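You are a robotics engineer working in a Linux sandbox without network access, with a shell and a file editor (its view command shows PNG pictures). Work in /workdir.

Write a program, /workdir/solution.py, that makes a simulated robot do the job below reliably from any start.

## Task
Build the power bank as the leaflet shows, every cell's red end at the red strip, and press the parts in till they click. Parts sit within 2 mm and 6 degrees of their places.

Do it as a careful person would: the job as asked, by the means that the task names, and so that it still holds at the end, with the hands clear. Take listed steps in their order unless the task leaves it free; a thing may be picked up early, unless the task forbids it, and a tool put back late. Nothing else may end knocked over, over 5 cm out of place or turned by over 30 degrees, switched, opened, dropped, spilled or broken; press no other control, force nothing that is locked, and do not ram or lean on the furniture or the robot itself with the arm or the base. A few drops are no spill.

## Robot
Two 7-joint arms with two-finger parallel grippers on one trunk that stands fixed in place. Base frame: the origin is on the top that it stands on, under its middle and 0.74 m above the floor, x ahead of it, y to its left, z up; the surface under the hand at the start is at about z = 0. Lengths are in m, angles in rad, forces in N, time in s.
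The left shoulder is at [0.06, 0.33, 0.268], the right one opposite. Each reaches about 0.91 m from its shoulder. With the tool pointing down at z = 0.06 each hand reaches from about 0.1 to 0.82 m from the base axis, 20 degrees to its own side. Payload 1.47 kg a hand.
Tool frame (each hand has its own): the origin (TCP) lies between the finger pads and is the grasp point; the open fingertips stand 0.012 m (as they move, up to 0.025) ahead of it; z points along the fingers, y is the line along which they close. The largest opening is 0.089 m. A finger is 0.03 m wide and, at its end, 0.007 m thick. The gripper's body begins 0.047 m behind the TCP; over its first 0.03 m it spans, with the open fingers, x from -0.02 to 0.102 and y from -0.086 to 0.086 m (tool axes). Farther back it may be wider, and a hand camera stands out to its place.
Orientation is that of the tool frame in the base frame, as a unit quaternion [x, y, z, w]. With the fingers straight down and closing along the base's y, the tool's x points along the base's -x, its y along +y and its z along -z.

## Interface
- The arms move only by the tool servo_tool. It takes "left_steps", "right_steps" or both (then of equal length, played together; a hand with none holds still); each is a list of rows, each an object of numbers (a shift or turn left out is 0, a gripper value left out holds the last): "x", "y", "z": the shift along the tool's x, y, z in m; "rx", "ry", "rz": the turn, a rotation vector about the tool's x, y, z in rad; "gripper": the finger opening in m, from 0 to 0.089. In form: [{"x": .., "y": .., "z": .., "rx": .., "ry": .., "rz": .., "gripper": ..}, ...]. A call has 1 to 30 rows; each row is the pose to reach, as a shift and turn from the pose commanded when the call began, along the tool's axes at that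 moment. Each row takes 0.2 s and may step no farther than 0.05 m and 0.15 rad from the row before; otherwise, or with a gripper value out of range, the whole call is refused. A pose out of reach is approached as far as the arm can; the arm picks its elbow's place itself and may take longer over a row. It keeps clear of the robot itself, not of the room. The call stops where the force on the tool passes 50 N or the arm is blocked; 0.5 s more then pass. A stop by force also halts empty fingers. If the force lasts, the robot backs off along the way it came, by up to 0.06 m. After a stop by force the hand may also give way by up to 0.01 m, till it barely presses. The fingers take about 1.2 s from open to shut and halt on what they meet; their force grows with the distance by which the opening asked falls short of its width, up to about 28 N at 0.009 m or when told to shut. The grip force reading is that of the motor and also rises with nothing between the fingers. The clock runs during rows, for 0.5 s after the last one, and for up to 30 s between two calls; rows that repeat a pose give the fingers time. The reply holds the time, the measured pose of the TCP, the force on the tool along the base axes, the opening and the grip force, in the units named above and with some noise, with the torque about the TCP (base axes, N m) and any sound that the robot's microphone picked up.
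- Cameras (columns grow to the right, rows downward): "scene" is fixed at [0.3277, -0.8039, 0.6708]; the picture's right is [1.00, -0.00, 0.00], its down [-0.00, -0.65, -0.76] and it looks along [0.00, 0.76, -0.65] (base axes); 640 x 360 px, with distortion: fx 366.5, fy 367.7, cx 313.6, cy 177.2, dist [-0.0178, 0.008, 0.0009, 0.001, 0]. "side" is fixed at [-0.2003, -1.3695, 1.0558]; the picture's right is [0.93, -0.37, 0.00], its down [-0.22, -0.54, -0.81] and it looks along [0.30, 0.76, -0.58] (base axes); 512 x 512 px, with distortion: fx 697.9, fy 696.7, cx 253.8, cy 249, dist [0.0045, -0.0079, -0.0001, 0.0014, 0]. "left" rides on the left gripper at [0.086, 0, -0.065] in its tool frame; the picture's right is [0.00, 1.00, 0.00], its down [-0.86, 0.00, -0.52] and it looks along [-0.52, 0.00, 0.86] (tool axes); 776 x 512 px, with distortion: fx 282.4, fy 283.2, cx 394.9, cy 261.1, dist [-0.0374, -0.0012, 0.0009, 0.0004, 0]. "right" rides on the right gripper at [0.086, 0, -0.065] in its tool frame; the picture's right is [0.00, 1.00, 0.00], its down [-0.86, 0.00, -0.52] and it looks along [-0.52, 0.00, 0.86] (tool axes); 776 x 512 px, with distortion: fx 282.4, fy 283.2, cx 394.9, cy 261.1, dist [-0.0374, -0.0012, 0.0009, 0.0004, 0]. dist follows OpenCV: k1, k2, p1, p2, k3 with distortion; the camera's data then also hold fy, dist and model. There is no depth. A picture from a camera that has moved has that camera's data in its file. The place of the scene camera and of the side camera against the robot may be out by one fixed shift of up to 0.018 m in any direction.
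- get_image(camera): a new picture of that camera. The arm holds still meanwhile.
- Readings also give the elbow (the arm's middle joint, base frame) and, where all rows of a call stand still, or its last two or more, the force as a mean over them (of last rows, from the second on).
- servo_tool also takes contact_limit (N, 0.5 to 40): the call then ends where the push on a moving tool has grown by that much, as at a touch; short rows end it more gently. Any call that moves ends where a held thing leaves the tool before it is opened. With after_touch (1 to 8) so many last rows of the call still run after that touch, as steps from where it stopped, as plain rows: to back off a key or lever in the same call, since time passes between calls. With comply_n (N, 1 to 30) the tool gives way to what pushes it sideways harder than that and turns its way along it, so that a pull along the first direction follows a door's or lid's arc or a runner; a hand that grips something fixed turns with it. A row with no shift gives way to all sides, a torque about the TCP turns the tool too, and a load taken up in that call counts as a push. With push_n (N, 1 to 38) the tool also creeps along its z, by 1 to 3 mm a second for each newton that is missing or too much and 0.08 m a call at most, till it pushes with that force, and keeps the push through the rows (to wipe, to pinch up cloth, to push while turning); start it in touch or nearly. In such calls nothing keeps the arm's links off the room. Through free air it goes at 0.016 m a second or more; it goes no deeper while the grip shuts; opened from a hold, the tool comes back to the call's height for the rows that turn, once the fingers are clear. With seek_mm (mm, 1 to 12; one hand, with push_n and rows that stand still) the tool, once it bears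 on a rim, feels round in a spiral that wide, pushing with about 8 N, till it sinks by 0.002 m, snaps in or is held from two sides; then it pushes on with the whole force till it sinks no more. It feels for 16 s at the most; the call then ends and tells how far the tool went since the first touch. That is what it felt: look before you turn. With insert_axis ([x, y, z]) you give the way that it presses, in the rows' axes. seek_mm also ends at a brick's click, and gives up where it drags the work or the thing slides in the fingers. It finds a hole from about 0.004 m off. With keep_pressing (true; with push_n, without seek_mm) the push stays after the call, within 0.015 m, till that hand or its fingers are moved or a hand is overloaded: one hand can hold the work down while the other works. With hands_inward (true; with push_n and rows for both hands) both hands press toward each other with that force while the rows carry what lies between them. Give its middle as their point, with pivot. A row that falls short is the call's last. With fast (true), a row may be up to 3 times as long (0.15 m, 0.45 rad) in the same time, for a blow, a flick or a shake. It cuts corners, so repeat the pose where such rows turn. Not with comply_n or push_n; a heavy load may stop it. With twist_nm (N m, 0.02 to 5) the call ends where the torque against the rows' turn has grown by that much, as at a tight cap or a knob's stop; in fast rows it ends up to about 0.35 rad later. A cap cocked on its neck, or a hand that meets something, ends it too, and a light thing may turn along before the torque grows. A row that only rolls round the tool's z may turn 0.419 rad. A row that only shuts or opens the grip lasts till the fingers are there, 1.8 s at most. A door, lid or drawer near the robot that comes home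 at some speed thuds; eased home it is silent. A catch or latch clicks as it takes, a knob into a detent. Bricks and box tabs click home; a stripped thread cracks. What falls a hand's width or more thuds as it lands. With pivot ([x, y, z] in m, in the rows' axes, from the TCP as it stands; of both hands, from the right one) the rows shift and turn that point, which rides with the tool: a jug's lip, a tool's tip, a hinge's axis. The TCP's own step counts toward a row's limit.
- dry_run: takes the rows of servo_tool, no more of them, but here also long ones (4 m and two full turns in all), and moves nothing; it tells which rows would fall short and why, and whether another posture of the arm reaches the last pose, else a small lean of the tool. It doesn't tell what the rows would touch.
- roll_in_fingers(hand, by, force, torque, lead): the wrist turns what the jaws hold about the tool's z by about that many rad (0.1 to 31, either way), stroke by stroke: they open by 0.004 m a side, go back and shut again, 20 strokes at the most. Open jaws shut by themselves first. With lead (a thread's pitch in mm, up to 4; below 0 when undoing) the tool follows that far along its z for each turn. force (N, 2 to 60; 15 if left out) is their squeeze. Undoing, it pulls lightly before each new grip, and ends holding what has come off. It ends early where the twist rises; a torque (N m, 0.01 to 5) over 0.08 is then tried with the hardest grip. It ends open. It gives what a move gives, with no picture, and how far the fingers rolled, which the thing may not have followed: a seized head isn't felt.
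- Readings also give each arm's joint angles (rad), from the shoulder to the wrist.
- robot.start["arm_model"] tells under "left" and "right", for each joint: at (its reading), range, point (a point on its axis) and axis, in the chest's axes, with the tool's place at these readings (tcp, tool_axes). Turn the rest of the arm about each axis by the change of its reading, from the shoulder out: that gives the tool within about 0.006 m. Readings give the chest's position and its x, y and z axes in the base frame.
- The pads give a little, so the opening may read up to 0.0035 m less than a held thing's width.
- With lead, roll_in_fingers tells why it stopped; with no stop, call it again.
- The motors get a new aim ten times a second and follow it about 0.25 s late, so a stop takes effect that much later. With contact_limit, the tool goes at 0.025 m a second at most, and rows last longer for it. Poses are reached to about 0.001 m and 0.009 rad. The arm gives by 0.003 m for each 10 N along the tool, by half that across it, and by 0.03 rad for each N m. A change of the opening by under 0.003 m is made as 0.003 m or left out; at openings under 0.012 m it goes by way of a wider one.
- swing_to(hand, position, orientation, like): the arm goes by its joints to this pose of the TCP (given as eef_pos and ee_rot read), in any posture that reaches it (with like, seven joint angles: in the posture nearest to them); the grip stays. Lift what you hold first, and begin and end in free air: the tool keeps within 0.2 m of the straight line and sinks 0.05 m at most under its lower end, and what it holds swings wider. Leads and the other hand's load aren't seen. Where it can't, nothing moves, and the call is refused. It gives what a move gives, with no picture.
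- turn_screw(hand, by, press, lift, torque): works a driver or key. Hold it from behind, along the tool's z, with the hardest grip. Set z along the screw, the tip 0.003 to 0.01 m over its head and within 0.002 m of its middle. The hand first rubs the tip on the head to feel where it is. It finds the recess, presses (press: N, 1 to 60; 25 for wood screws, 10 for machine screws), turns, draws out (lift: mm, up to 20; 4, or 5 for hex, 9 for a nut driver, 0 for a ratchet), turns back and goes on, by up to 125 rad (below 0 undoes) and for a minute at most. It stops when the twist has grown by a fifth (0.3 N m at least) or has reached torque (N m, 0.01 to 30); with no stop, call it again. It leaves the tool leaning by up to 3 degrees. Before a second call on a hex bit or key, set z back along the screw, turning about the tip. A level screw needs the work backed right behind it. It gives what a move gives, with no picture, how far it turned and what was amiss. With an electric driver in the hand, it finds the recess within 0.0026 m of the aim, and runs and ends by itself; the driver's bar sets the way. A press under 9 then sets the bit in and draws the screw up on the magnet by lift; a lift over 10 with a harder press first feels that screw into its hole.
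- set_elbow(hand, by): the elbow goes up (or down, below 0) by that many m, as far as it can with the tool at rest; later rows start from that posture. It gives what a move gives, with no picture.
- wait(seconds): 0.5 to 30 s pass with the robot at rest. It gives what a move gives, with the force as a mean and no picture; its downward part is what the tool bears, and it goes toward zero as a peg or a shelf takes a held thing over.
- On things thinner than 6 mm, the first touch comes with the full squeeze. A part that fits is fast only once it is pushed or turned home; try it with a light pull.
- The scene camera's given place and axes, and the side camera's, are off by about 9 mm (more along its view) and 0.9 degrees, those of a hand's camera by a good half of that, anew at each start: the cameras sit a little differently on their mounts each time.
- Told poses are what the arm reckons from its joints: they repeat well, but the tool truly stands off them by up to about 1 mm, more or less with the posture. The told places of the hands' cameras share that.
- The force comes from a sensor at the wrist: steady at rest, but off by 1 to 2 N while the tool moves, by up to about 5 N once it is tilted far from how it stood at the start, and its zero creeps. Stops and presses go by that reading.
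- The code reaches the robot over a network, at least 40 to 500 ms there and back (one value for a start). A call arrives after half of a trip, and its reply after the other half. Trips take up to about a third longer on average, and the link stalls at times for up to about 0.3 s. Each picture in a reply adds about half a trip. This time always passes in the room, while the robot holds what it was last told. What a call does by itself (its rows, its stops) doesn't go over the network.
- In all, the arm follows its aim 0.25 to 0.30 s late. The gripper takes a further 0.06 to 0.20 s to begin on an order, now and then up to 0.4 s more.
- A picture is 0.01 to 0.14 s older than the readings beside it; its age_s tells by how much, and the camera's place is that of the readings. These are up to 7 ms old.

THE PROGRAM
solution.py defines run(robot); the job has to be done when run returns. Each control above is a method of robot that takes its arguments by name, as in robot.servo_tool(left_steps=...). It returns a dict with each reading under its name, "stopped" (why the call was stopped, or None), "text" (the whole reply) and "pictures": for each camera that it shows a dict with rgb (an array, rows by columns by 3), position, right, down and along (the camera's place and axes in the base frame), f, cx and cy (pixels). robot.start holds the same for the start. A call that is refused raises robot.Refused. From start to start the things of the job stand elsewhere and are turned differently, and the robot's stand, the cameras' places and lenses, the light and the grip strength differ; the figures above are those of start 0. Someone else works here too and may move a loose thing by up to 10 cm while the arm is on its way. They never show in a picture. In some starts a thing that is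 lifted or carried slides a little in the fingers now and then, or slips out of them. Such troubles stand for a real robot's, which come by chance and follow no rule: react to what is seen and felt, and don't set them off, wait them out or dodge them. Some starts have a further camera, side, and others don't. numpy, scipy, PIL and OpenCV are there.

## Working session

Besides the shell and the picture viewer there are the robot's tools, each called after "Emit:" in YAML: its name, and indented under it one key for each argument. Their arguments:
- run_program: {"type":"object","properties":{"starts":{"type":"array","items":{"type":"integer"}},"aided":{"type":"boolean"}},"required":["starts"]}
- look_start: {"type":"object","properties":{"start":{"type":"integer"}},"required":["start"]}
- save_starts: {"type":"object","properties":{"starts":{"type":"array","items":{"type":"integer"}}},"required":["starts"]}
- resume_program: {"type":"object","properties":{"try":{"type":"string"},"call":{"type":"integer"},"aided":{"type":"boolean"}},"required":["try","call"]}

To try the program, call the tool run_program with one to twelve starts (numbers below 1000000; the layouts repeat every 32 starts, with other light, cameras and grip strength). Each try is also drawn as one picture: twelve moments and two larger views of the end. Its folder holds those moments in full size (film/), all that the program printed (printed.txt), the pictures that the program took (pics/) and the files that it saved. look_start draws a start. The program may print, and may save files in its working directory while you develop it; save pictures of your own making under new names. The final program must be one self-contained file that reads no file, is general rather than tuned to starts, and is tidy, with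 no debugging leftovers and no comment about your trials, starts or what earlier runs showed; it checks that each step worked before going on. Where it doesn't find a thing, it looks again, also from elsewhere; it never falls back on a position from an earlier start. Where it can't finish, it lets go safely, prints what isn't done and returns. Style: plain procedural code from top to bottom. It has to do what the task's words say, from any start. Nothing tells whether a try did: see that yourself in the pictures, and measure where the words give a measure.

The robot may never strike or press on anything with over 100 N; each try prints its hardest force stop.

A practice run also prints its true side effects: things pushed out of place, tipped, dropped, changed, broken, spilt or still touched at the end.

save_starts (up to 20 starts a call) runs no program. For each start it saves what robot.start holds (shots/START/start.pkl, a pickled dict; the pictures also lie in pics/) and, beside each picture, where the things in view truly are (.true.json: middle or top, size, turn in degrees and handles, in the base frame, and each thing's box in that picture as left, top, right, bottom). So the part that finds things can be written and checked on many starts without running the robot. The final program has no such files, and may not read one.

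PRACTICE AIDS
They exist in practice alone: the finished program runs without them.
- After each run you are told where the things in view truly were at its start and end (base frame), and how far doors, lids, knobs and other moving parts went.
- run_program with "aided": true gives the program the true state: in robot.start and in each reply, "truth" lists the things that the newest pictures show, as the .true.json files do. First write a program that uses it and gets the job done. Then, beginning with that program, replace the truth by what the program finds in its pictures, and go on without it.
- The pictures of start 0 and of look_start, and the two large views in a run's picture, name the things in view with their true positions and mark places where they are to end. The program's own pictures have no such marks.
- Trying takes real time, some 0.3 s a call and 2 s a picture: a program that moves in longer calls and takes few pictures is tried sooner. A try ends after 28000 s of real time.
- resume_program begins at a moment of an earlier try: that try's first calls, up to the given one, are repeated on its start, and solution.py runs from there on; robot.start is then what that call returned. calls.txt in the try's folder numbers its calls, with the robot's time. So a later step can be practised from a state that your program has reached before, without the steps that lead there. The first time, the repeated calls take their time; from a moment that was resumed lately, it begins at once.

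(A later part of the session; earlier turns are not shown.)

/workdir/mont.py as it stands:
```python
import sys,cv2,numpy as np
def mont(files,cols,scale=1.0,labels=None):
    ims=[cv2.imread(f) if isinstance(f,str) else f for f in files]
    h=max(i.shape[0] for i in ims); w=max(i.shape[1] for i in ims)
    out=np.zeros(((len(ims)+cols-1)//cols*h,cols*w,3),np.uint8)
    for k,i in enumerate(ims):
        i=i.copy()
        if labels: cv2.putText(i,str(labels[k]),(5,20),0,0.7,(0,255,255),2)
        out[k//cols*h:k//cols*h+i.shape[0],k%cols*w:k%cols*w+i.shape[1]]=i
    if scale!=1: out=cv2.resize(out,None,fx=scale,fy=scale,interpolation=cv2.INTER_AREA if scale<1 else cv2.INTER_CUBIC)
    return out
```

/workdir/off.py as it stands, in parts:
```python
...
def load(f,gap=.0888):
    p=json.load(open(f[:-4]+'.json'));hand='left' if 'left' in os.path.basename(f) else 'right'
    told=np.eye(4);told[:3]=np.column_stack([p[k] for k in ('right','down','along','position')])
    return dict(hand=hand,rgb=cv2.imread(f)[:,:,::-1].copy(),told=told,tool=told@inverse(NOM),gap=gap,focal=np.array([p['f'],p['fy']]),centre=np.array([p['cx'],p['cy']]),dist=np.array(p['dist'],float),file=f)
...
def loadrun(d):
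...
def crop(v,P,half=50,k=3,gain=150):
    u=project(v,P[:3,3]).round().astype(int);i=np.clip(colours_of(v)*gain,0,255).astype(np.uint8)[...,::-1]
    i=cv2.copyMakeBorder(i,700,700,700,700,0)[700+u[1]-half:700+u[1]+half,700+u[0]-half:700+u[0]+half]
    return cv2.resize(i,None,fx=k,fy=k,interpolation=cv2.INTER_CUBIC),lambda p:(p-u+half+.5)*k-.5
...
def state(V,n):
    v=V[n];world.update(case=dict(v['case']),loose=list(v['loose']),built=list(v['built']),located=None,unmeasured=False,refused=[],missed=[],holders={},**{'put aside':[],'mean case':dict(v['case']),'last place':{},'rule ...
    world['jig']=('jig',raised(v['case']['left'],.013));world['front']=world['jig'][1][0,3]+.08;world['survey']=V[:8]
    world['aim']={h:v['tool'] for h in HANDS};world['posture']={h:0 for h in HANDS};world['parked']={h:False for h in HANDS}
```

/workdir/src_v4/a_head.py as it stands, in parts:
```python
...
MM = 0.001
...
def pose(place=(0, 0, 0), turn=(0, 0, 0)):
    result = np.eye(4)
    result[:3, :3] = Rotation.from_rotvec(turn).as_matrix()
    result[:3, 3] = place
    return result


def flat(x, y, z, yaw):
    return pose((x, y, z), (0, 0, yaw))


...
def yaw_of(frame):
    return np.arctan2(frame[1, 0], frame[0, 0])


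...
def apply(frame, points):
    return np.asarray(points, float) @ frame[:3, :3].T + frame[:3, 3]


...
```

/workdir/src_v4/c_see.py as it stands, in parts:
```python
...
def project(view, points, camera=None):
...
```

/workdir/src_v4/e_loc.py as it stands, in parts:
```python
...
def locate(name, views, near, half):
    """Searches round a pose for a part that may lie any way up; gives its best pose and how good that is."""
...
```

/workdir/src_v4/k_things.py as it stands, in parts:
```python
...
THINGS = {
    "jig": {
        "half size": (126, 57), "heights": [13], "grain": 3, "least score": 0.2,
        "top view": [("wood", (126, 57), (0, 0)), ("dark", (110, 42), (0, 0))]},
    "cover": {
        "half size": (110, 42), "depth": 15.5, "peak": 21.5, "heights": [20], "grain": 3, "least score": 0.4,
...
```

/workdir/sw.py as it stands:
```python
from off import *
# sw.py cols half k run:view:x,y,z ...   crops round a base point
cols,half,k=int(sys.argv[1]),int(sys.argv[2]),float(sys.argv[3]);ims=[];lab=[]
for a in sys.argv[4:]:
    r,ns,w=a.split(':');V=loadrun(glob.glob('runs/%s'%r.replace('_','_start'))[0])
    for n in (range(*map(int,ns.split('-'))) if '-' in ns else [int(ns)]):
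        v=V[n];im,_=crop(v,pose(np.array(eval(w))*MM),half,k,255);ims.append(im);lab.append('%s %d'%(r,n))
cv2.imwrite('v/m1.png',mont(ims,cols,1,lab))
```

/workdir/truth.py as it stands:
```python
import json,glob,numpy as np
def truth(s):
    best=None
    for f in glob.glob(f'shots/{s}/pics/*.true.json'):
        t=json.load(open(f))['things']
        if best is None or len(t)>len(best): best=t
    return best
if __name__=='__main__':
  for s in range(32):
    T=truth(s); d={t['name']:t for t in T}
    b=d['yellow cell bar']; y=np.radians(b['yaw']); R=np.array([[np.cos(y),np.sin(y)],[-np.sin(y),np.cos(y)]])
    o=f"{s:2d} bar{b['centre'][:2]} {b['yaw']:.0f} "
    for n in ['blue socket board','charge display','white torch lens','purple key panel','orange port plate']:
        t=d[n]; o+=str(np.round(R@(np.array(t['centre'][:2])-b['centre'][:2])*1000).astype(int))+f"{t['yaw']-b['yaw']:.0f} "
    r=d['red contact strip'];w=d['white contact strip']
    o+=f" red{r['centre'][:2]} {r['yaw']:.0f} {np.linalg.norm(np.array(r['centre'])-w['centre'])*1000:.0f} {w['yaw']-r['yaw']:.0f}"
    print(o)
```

View /workdir/v/m1.png

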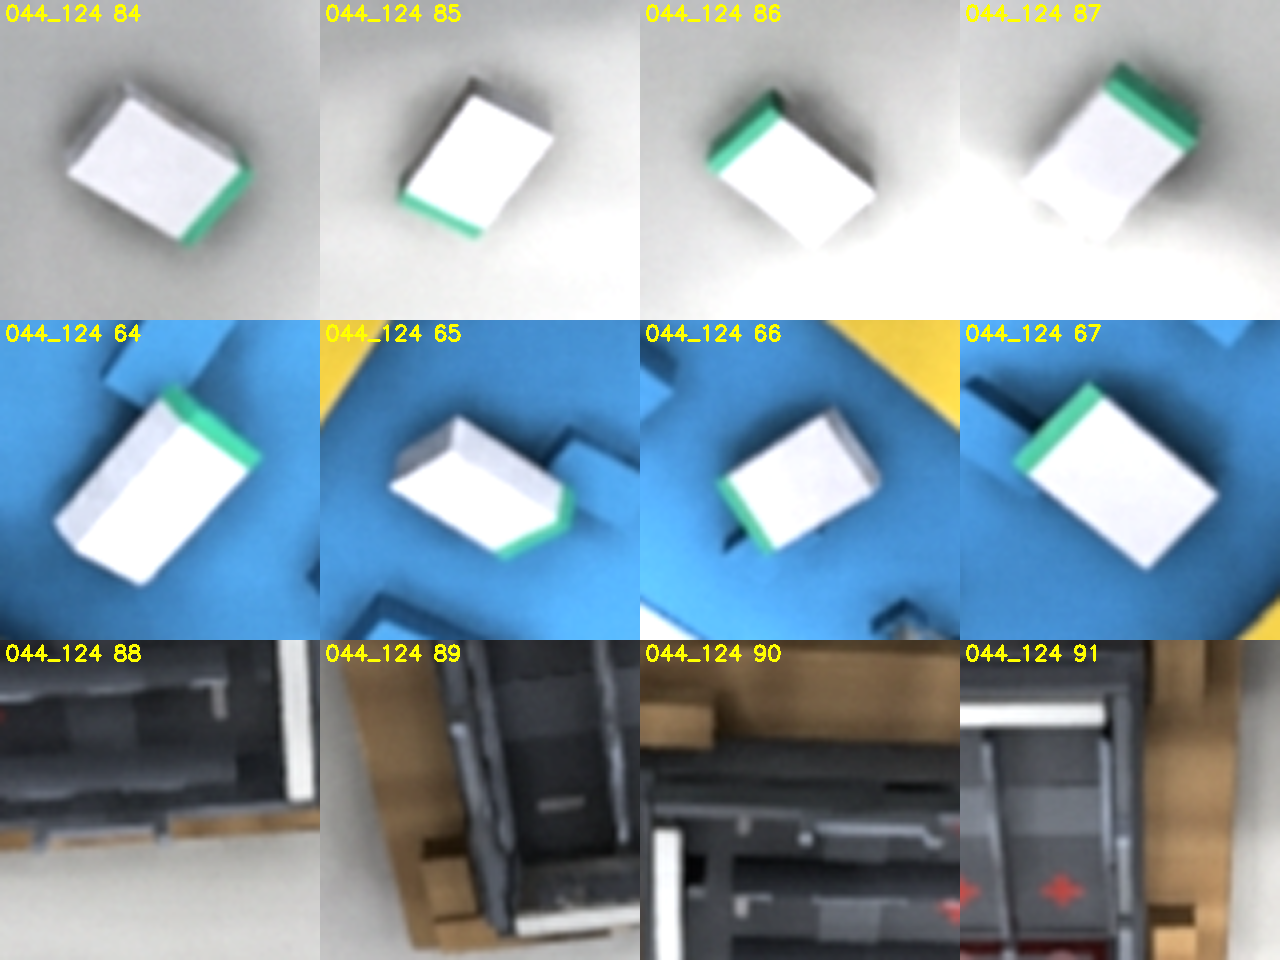

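```bash
cd /workdir && export OMP_NUM_THREADS=1; cat t12.py; sed -n 40,80p off.py; grep -c "located display" runs/0[34]*/notes.txt | grep -v ":0"; grep -n "leant" runs/039_start71/log.txt | cut -c1-260 | head -3
```

```text
from off import *
import off
def note_close(name,h,f): print('   close',f[0][0][:3,3]*1000,'%.0f s%.2f'%(np.degrees(yaw_of(f[0][0])),f[0][1]))
def note_located(name,P,s): print('   located %.2f'%s,apply(P,np.array(THINGS[name]['body'][0][2])*MM)*1000,'tilt %.0f'%np.degrees(np.arccos(P[2,2])))
src=open('src/f_look.py').read()+open('src/e_loc.py').read();exec(src)
for r,n,name,bef in eval(sys.argv[1]):
    V=loadrun('runs/'+r.replace('_','_start'));state(V,n);W=itertools.cycle(V[n:n+4])
    view_from_above=lambda *a: next(W)
    pl=V[n]['plan'];B=flat(*np.array(bef)*MM,yaw_of(pl['part'][1]));world['holders']={name:flat(*pl['part'][1][:2,3],0,yaw_of(pl['part'][1]))}
    print(r,name,'yaw before %.0f'%np.degrees(yaw_of(B)));t=time.time()
    if not look_round(name,B): print('  not found');continue
    P=world['located'][1];print('   ->',P[:3,3]*1000,'yaw %.0f tilt %.0f'%(np.degrees(yaw_of(P)),np.degrees(np.arccos(P[2,2]))),'seat',seat_under(name,P) is not None,'%.1fs'%(time.time()-t))
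    if 'strip' in name: print('   rough',[round(roughness(V[n:n+4],P,s),1) for s in (THINGS[name]['contacts'],-THINGS[name]['contacts'])])
    t=time.time();p=choose_grasp(name,open_seats(name)[0],None);print('   plan cost %.1f room %.1f gap %.0f w%.0f'%(p['cost'],p['room'],p['gap']*1e3,p['hold']['width']*1e3),p['hold']['grasp'][:3,3]*1000,'%.1fs'%(time.time()-t))
    t=time.time();print('   out',way_out(world['located'])*1000,'%.1fs'%(time.time()-t))
    T=place_to_press(p);print('   press',T[:3,3]*1000,'%.0f'%np.degrees(yaw_of(T)))
    return V
DATA=['runs/018_start26']+sorted(glob.glob('runs/019_*'))
def crop(v,P,half=50,k=3,gain=150):
    u=project(v,P[:3,3]).round().astype(int);i=np.clip(colours_of(v)*gain,0,255).astype(np.uint8)[...,::-1]
    i=cv2.copyMakeBorder(i,700,700,700,700,0)[700+u[1]-half:700+u[1]+half,700+u[0]-half:700+u[0]+half]
    return cv2.resize(i,None,fx=k,fy=k,interpolation=cv2.INTER_CUBIC),lambda p:(p-u+half+.5)*k-.5
LAST={}
def note_fit(name,seen,targets,P): LAST.update(seen=seen,targets=targets,P=P)
def drawfit(i,half=60,k=3,centre=None):
    v,_,_,pts,ac=LAST['seen'][i];t,sharp=LAST['targets'][i];P=LAST['P']
    im,f=crop(v,P if centre is None else centre,half,k);im=np.ascontiguousarray(im);px=project(v,apply(P,pts));e=t-(px*ac).sum(1)
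    for p,a,ee,s in zip(px,ac,e,sharp):
        cv2.circle(im,tuple((f(p)*16).astype(int)),20,(0,255,0) if s and abs(ee)<1.3 else (0,0,255),-1,cv2.LINE_AA,4)
    return im
SC=[]
def note_score(n,s,P): SC.append(s)
def drop(e):
    world['table colour']=e['tc'];world['mount']=e['mount'];v=e['views'][0];world['case']=v['case'];world['jig']=('jig',raised(v['case'][v['hand']],.013));world['loose']=list(v['loose']);world['built']=[];world['front']=world['jig'][1][0,3]+.08
    return [dict(v,rgb=cv2.imread(v['file'])[:,:,::-1].copy()) for v in e['views']]
def note(*a): print(*a)
def note_located(*a): pass
def note_close(*a): pass
def state(V,n):
    v=V[n];world.update(case=dict(v['case']),loose=list(v['loose']),built=list(v['built']),located=None,unmeasured=False,refused=[],missed=[],holders={},**{'put aside':[],'mean case':dict(v['case']),'last place':{},'ruled out':[],'empty':[]},holds=world.get('holds',{}))
    world['jig']=('jig',raised(v['case']['left'],.013));world['front']=world['jig'][1][0,3]+.08;world['survey']=V[:8]
    world['aim']={h:v['tool'] for h in HANDS};world['posture']={h:0 for h in HANDS};world['parked']={h:False for h in HANDS}
runs/037_start34/notes.txt:2
runs/037_start35/notes.txt:1
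runs/037_start47/notes.txt:5
runs/038_start36/notes.txt:2
runs/038_start39/notes.txt:1
runs/038_start49/notes.txt:1
runs/038_start50/notes.txt:1
runs/038_start53/notes.txt:1
runs/038_start55/notes.txt:1
runs/040_start114/notes.txt:2
runs/040_start118/notes.txt:1
runs/044_start120/notes.txt:3
runs/044_start121/notes.txt:2
runs/044_start123/notes.txt:1
runs/044_start124/notes.txt:28
runs/044_start125/notes.txt:1
runs/044_start126/notes.txt:1
runs/044_start127/notes.txt:2
1028: mv 888 r t1569 at [385.8 -25.1 141.9] miss [  1.   -0.6   6.8 -23.4   6.8   1. ] F [0.8 0.8 0.7] op 18.0  STOP the right forearm leant on something, up to 55 N | hardest press of base, trunk or arm so far: 50 N | stops so far: 1 q 1.8 -1.9 -2.0 2.6 -0.8 
1029:!! 888 right the right forearm leant on something, up to 55 N | hardest press of base, trunk or arm so far: 50 N | stops so far: 1 stopped in row 5 (right hand): the arm was blocked (forearm on something outside); the commanded pose is now the measured on
```

```bash
cd /workdir && export OMP_NUM_THREADS=1; for f in runs/0[34]*/log.txt; do awk -v f=$f '$1=="mv"{for(i=1;i<=NF;i++) if($i=="q"){q=$(i+2); if(q<0)q=-q; if(q>m){m=q;l=$0}}} END{if(m>1.45) print f,m,substr(l,1,50)}' $f; done; cat > t13.py <<'EOF'
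from off import *
# t13.py name runs-glob "python edits" [max per run] : locate again on logged look-rounds
name=sys.argv[1];exec(sys.argv[3]);most=int(sys.argv[4]) if len(sys.argv)>4 else 3
for d in sorted(sum((glob.glob('runs/'+g.replace('_','_start')) for g in sys.argv[2].split(',')),[])):
    if not os.path.exists(d+'/notes.txt'): continue
    E=[];near=None
    for l in open(d+'/notes.txt'):
        nums=lambda s:np.array([float(x) for x in re.findall(r'-?\d+\.?\d*',s)])
        if 'LOST' in l: near=nums(l[l.index('['):])
        if l.startswith('  located '+name):
            c=nums(l[l.index('['):l.index(']')]);t=nums(l[l.index('array('):])[:3] if 'true' in l else None
            E.append((int(l.split()[-1]),near if near is not None else c,c,t,float(re.search(r's(\d\.\d+)',l).group(1))));near=None
    if not E: continue
    V=loadrun(d)
    for n,near,c,t,s0 in E[:most] if most>0 else E[-most:-most+4]:
        state(V,n);P,s=locate(name,V[n:n+4],flat(*near*MM,0),.16);m=apply(P,np.array(THINGS[name]['body'][0][2])*MM)*1000
        print(d[5:],n,'was %.2f'%s0,c,'now %.2f'%s,m,'yaw %.0f tilt %.0f'%(np.degrees(yaw_of(P)),np.degrees(np.arccos(P[2,2]))),'' if t is None else 'ERR %.1f'%np.linalg.norm(m-t),flush=True)
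EOF
time python3 t13.py display '037_*,038_3*,040_*,044_*' 'T=THINGS["display"];T["telling"]=.3;T["body"][0]=("white",)+T["body"][0][1:]' 7
```

```text
runs/037_start41/log.txt 1.5  mv 656 r t1099 at [ 419.2 -553.7   57.3] miss [ 0
runs/038_start53/log.txt 1.8  mv 635 l t1175 at [435.7  92.3 146.1] miss [-0.8 
runs/039_start71/log.txt 1.9  mv 888 r t1569 at [385.8 -25.1 141.9] miss [  1. 
runs/039_start85/log.txt 1.6  mv 994 r t1745 at [387.4 -25.2 201.6] miss [-0.3 
runs/039_start86/log.txt 1.7  mv 514 r t917 at [390.  -24.8 201.8] miss [-0.5 -
runs/039_start88/log.txt 1.7  mv 804 l t1774 at [103.3 687.2 220. ] miss [-0.1 
runs/044_start122/log.txt 1.5  mv 717 r t1366 at [ 168.6 -609.4  220.5] miss [-0
runs/044_start124/log.txt 2.0  mv 480 r t882 at [399.3 -61.8 144.6] miss [ 0.3 -
runs/044_start126/log.txt 1.9  mv 1166 l t1943 at [421.5  20.4 143.5] miss [-0.6
037_start34 38 was 0.88 [ 256.  -340.5   13.9] now 0.97 [ 256.3 -340.4   13.8] yaw -71 tilt 0 
037_start34 43 was 0.66 [207.9 -31.7   2.5] now 0.77 [206.7 -31.4   5. ] yaw -90 tilt 5 
037_start35 38 was 0.52 [251.1 295.4   3.4] now 0.64 [251.3 298.5   2.5] yaw 93 tilt 180 
037_start47 43 was 0.55 [229.3 336.8   6.3] now 0.73 [414.1 180.6   8.3] yaw 90 tilt 180 
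037_start47 57 was 0.54 [225.9 373.   18.4] now 0.67 [226.9 373.    3. ] yaw -12 tilt 3 
037_start47 71 was 0.70 [318.7 131.8  25.4] now 0.70 [370.4 175.5  14.5] yaw -166 tilt 117 
037_start47 75 was 0.61 [313.1 109.   40.3] now 0.68 [174.3 207.8  11.8] yaw -141 tilt 91 
037_start47 89 was 0.57 [195.3 541.    1.9] now 0.73 [212.2 384.6  17.9] yaw 14 tilt 0 
038_start36 48 was 0.68 [ 249.2 -172.3    2.1] now 0.75 [ 250.4 -173.4    5. ] yaw -86 tilt 8 ERR 1.8
038_start36 52 was 0.66 [ 249.7 -172.     2.1] now 0.77 [ 251.  -172.8    7.6] yaw -89 tilt 8 ERR 3.7
038_start39 43 was 0.85 [ 305.5 -249.4    9. ] now 0.94 [ 305.7 -249.4    9.1] yaw -94 tilt 9 ERR 1.2
040_start114 43 was 0.79 [ 185.4 -378.5   16.1] now 0.94 [ 185.4 -378.1   15.7] yaw -87 tilt 16 
040_start114 48 was 0.74 [ 186.4 -393.1   11.7] now 0.92 [ 187.2 -392.2   10.8] yaw -83 tilt 33 
040_start118 38 was 0.52 [338.7 267.9   2.3] now 0.70 [301.1 266.6   1.9] yaw -88 tilt 180 
044_start120 61 was 0.73 [341.2 198.4  32.4] now 0.89 [339.7 198.9  33.2] yaw 39 tilt 84 ERR 1.9
044_start120 71 was 0.78 [320.3 195.5  29. ] now 1.00 [319.5 195.   29.9] yaw -90 tilt 5 ERR 1.5
044_start120 80 was 0.77 [324.6 197.5  30.1] now 0.98 [324.2 196.3  30.9] yaw -88 tilt 6 ERR 2.1
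044_start121 50 was 0.69 [ 225.4 -430.7   13.1] now 0.81 [ 225.5 -430.7   15.1] yaw -92 tilt 90 ERR 1.3
044_start121 54 was 0.69 [ 225.4 -430.7   13.6] now 0.79 [ 225.5 -431.    14.5] yaw -92 tilt 90 ERR 0.7
044_start123 39 was 0.85 [ 243.5 -520.6    8.5] now 0.91 [ 243.7 -520.5    9.3] yaw -88 tilt 12 ERR 1.5
044_start124 64 was 0.78 [ 234.6 -451.8   11.7] now 0.91 [ 235.  -451.4   12.4] yaw 65 tilt 153 ERR 1.2
044_start124 69 was 0.81 [ 235.1 -451.    12.2] now 0.97 [ 235.1 -451.    12.2] yaw 60 tilt 157 ERR 1.3
044_start124 74 was 0.81 [ 235.  -451.1   12. ] now 0.97 [ 235.  -451.2   12.1] yaw 61 tilt 158 ERR 1.3
044_start124 79 was 0.83 [ 234.2 -447.9   11.9] now 0.97 [ 234.2 -447.9   11.8] yaw 60 tilt 161 ERR 1.6
044_start124 84 was 0.63 [ 299.6 -113.2   24.9] now 0.77 [ 207.5 -136.9    5.3] yaw 60 tilt 178 
044_start124 88 was 0.66 [ 307.4 -114.2   26.9] now 0.81 [ 205.7 -138.5    6.9] yaw 60 tilt 166 
044_start124 93 was 0.63 [ 329.2 -113.9   21.3] now 0.79 [ 205.8 -138.5    7.2] yaw 58 tilt 165 
044_start125 38 was 0.81 [ 319.5 -304.5   31.3] now 1.03 [ 318.5 -305.    31.8] yaw -84 tilt 11 ERR 2.6
044_start126 67 was 0.67 [ 427.5 -234.2    3.6] now 0.79 [ 427.4 -233.5    5. ] yaw -95 tilt 21 ERR 1.3
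044_start127 43 was 0.71 [ 354.1 -159.    10.2] now 0.88 [ 352.6 -158.7    7.5] yaw -89 tilt 3 ERR 3.5
044_start127 52 was 0.77 [ 320.4 -100.4   28.8] now 0.96 [ 319.8 -101.3   32. ] yaw -88 tilt 13 ERR 3.0
real	2m38.990s
user	2m36.043s
sys	0m3.209s
```

```bash
cd /workdir && export OMP_NUM_THREADS=1; python3 - <<'EOF'
import pickle,numpy as np
for s,start in((123,(221,-4)),(122,(362,499))):
    V=pickle.load(open(f'runs/044_start{s}/views.pkl','rb'));last=None
    T={}
    for i,v in enumerate(V):
        c=[np.round(np.array(t['centre'])*1000) for t in v['truth'] or [] if t['name'].startswith('green')]
        c=[x for x in c if (s==123 and abs(x[1]+5)<20 and x[0]<260) or (s==122 and x[1]>440)]
        if c and (last is None or np.abs(c[0]-last).max()>1): print(s,i,v['call'],v['tag'],c,np.round(v['tool'][:3,3]*1000));last=c[0]
EOF
tail -22 runs/044_start122/notes.txt | cut -c1-170; ls -d runs/*start27 runs/*start59 runs/*start91 2>/dev/null
```

```text
123 0 7  [array([221.,  -4.,  13.])] [210.  36. 320.]
123 25 99 red strip [array([-24.,  -6.,   9.])] [ 356. -202.   92.]
122 0 7  [array([362., 499.,   9.])] [209.  35. 320.]
122 309 1335 cell [array([658., 549.,   9.])] [379. 354. 120.]
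  press cell True proud 0.2
  push 14 0 56.8
  push 22 1 56.8
  after true [1. 1. 0.] 0 tilt 
RESULT cell True call 1449 t2893
plan cell call 1449 t2893 left cost 25.8 w65 room 13.8 gap 77 p-1  [188.  346.7  12. ] r128 tw-1.9 lean -0.38 0.13
  close 0.035 [190.8 344.4  10.6] 80 s1.00 true [-0.3 -0.3  0.4] 1 tilt ;
plan cell call 1456 t2903 left cost 24.8 w65 room 15.9 gap 77 p-1  [190.8 344.4  10.6] r131 tw-1.9 lean -0.38 0.13
  no reach 
plan cell call 1457 t2903 left cost 26.6 w18 room -3.0 gap 30 p-1 FETCH z-1.0 [277.4 397.6  15.8] r228 tw-2.7 lean 0.13 0.06
  still there [0. 0. 0.] 0.60
plan cell call 1460 t2910 left cost 25.4 w18 room -3.0 gap 30 p-1 FETCH z-1.0 [277.4 397.6  15.8] r228 tw-2.7 lean 0.13 0.06
  drag [-21.5  23.7   0. ] touch -0.3
  look round LOST [277.4 397.6  15.8]
  located cell s0.73 [273.1 402.9  15.5] yaw -47 tilt 8 ('true', array([274., 402.,  16.]), -48.0, 34) view 332
  close 0 [272.8 402.7  15.6] -48 s1.00 true [1.3 0.4 0.4] -0 tilt ;
plan cell call 1493 t2961 left cost 21.8 w18 room -1.7 gap 30 p1 FETCH z-1.0 [272.8 402.7  15.6] r225 tw-2.8 lean -0.38 -0.14
  still there [0. 0. 0.] 0.62
plan cell call 1499 t2988 left cost 21.0 w18 room -1.7 gap 30 p1 FETCH z-1.0 [272.8 402.7  15.6] r225 tw-2.8 lean -0.38 -0.14
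  short [-0.1 -0.3 -0. ] False
  set down [424.   64.8  37.4]
CAP
runs/032_start27
```

View /workdir/runs/044_start123/film.png

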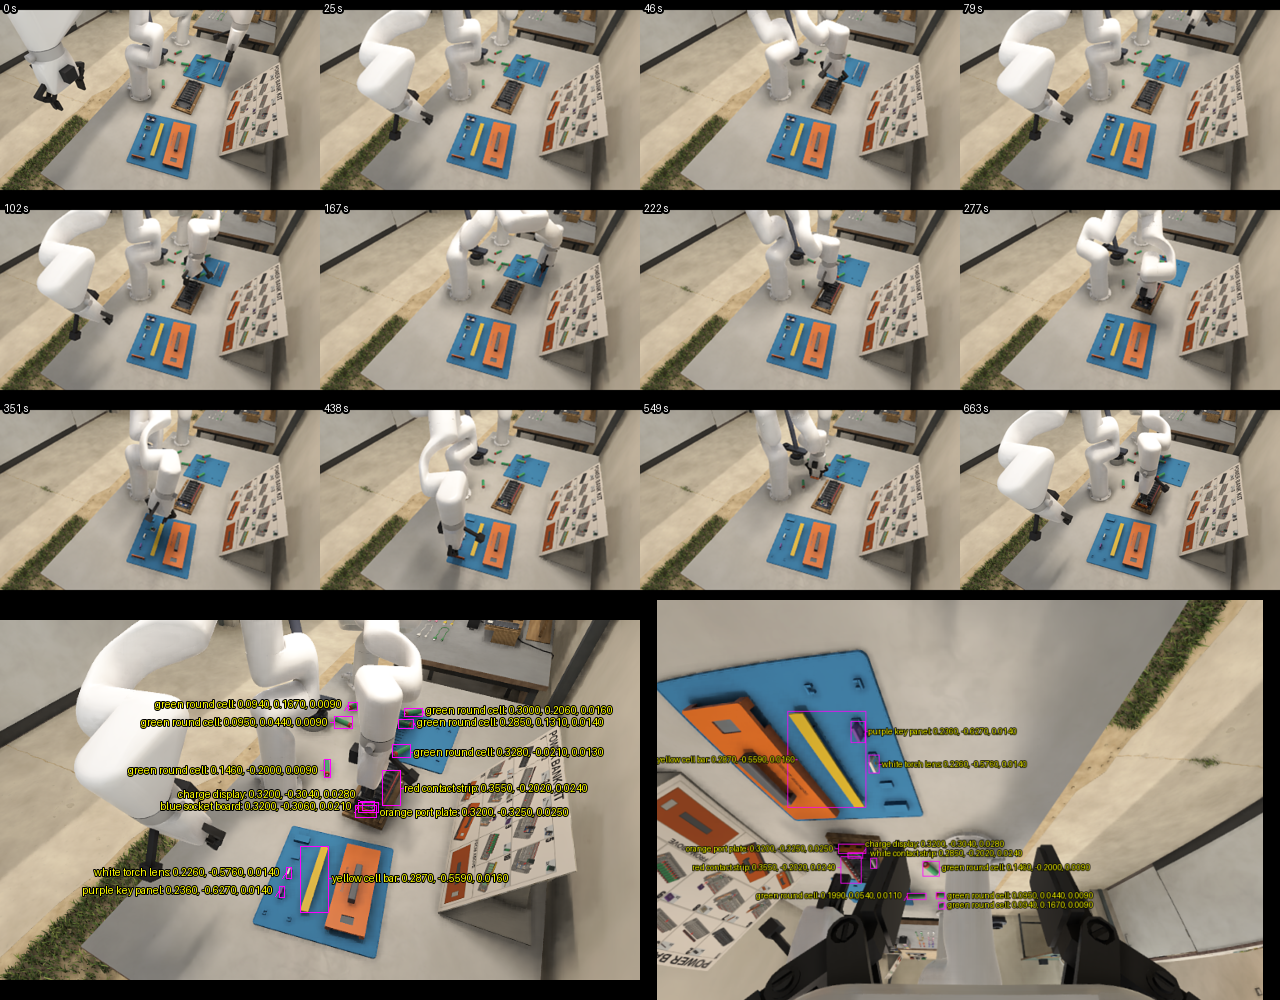

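```bash
cd /workdir && export OMP_NUM_THREADS=1; python3 - <<'EOF'
from off import *
for s,f in((123,lambda x:abs(x[1]+5)<20 and x[0]<260),(122,lambda x:x[1]>440)):
    V=pickle.load(open(f'runs/044_start{s}/views.pkl','rb'));o=[]
    for i,v in enumerate(V):
        c=[np.round(np.array(t['centre'])*1000) for t in v['truth'] or [] if t['name'].startswith('green')]
        c=[tuple(map(int,x)) for x in c if f(x)]
        if c and (not o or o[-1][2]!=c): o.append([i,i,c])
        elif c: o[-1][1]=i
    print(s,o)
V=loadrun('runs/044_start123');ims=[];lab=[]
for i,v in enumerate(V):
    u=project(v,np.array([-.024,-.006,.009]))
    if i>20 and 60<u[0]<716 and 20<u[1]<470 and len(ims)<6 and i%2: ims.append(crop(v,pose((-.024,-.006,.009)),130,2,200)[0]);lab.append(str(i))
cv2.imwrite('v/m1.png',mont(ims,3,1,lab))
EOF
grep -i "green round cell" runs/032_start27/*.txt | head -2 | cut -c1-100; grep "^2[0-9] \|^9[0-9] " runs/044_start123/calls.txt | tail -3; grep -n "DROPPED cell" -A12 runs/044_start122/notes.txt | cut -c1-150
```

```text
123 [[0, 24, [(221, -4, 13)]], [25, 65, [(-24, -6, 9)]]]
122 [[0, 308, [(362, 499, 9)]], [309, 336, [(658, 549, 9)]]]
97 170.0 s servo_tool
98 173.2 s servo_tool
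99 173.3 s get_image
265:DROPPED cell u 0.3 [399.4 388.   82.3]
266-  look round LOST [399.5 388.   65. ]
267-  located cell s0.60 [281.3 394.3  21.5] yaw 130 tilt 150 ('true', array([278., 397.,  16.]), -48.0, 11) view 309
268-  located cell s0.62 [278.4 397.1  17.5] yaw -49 tilt 16 ('true', array([278., 397.,  16.]), -48.0, 11) view 313
269-  close 0 [277.4 397.6  15.8] -48 s1.00 true [0.8 0.  0.2] -0 tilt ;
270-plan cell call 1357 t2740 left cost 21.0 w65 room 8.6 gap 77 p0  [282.  278.7  12. ] r230 tw1.9 lean 0.00 0.00
271-  close 0.035 [285.1 277.9  12. ] -88 s1.00 true [0.9 0.9 1. ] -0 tilt ;
272-plan cell call 1363 t2753 left cost 20.2 w65 room 10.9 gap 77 p0  [285.1 277.9  12. ] r231 tw1.8 lean 0.00 0.00
273-  short [ 0.3 -0.1  0.1] False
274-  held [ 0.9 -1.  -0.4  0.   0.  -0. ] s1.00 op 64.8 true [0.6 0.2 1.3] 0 tilt 
275-  case 2 [-0.   0.   0.2  0. ] view 319
276-  in above 0.0 [-0.2 -0.2 11.7 -0.1] [ 0.4 -0.3  0.1] call 1375
277-  press cell True proud -0.1
```

View /workdir/v/m1.png

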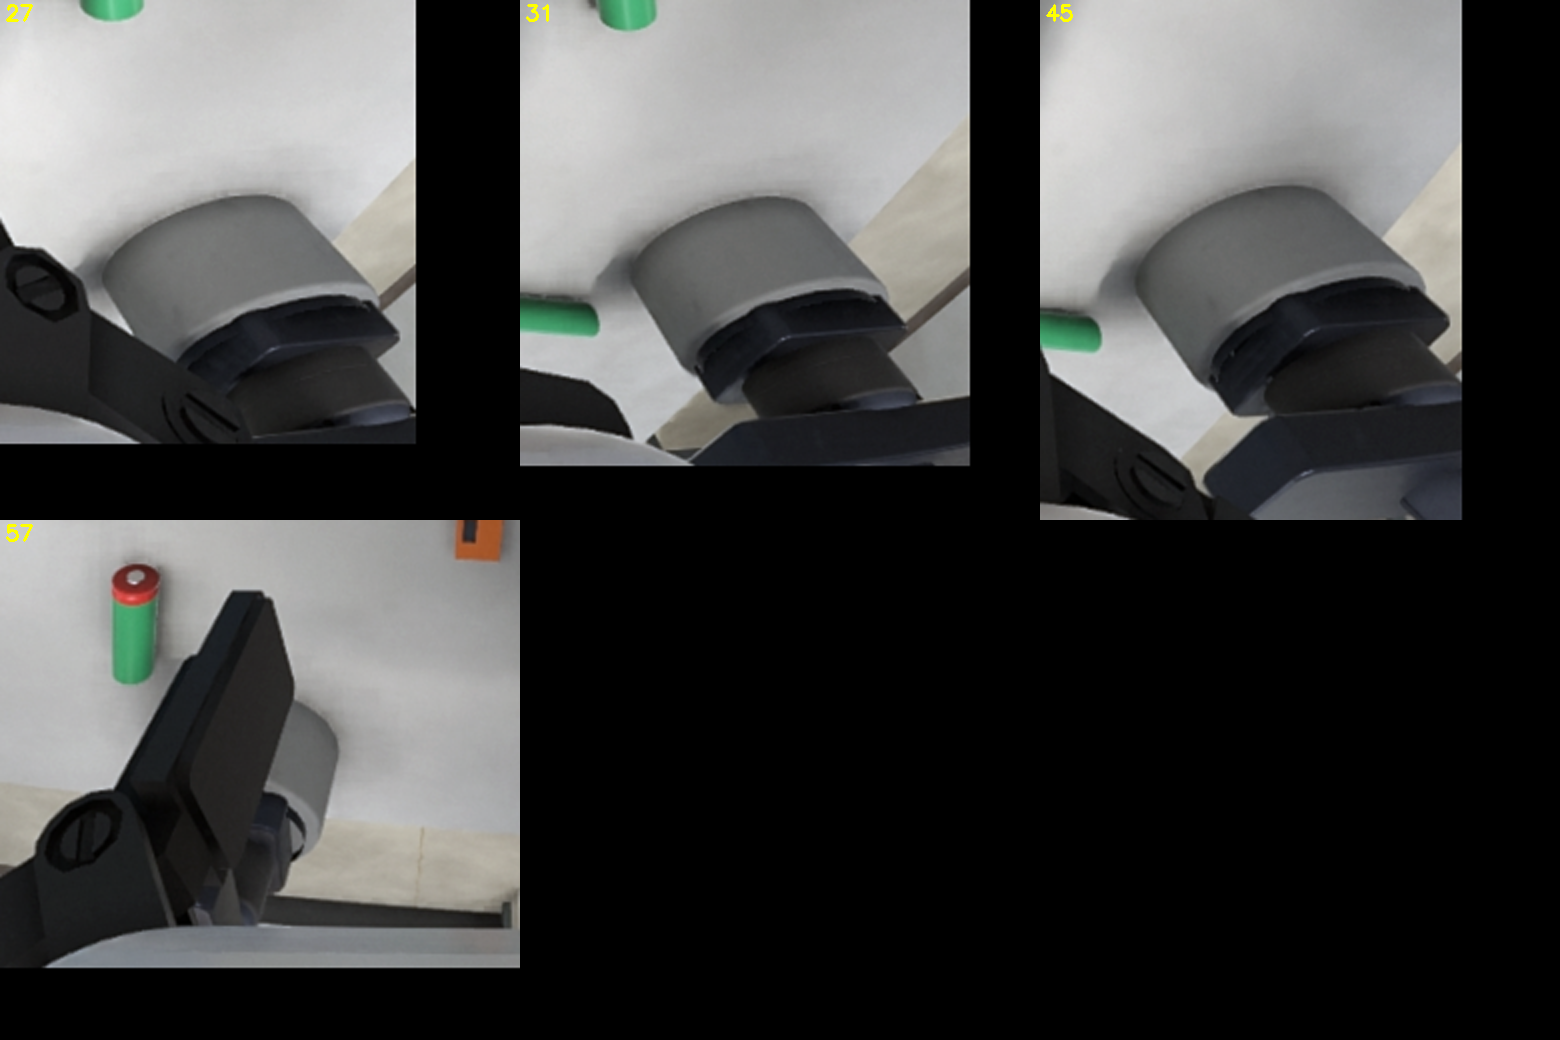

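```bash
cd /workdir && export OMP_NUM_THREADS=1; awk '/^ view 2[2-5] /{print} $1=="mv" && $2>=82 && $2<=99' runs/044_start123/log.txt | sed 's/miss \[[^]]*\]//;s/  */ /g;s/ q .*//' | cut -c1-150; ls runs/032_start27; python3 - <<'EOF'
import pickle,numpy as np
V=pickle.load(open('runs/032_start27/views.pkl','rb'));o=[]
for i,v in enumerate(V):
    c=[np.round(np.array(t['centre'])*1000) for t in v.get('truth') or [] if t['name'].startswith('green')]
    c=[tuple(map(int,x)) for x in c if abs(x[1]+5)<30 and x[0]<260]
    if c and (not o or o[-1][2]!=c): o.append([i,i,c,v['tag']])
    elif c: o[-1][1]=i
print(len(V),o)
EOF
python3 sw.py 3 60 4 044_123:0-2:221,-4,13 044_123:22-26:221,-4,13
```

```text
 view 22 right red strip
 mv 83 r t154 at [ 355.2 -193.1 109.7] F [-0.2 -0.1 0. ] op 88.9
 mv 85 r t158 at [384.1 78.7 124.6] F [ 0.2 0.4 -0.6] op 60.1
 view 23 right red strip
 mv 88 r t159 at [444.2 79. 124.3] F [-0.5 0.1 -0.4] op 60.1
 view 24 right red strip
 mv 92 r t161 at [444.8 78.2 124.3] F [-0.2 0.2 -0.3] op 16.4
 mv 93 r t163 at [444. 81.3 83.1] F [-0.4 0.1 0.1] op 16.4
 mv 94 r t166 at [443.8 80.3 39. ] F [-0.3 0.5 0.1] op 16.4 {'contact_limit': 4}
 mv 95 r t167 at [443.6 80.3 38.9] F [-0.7 0.2 -0.2] op 3.9
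 mv 96 r t169 at [444.6 81. 68.7] F [-0.1 0.5 -0.3] op 3.9
 mv 97 r t170 at [443.2 81.1 91.7] F [-0.3 -0.1 -0.2] op 3.9
 mv 98 r t173 at [ 355.9 -201.7 92.5] F [-0.6 0.4 -0.3] op 3.9
 view 25 right red strip
calls.txt
film
film.png
log.txt
notes.txt
pics
printed.txt
solution.py
views.pkl
33 [[0, 24, [(221, -4, 13)], ''], [25, 32, [(-213, -17, -731)], 'red strip']]
```

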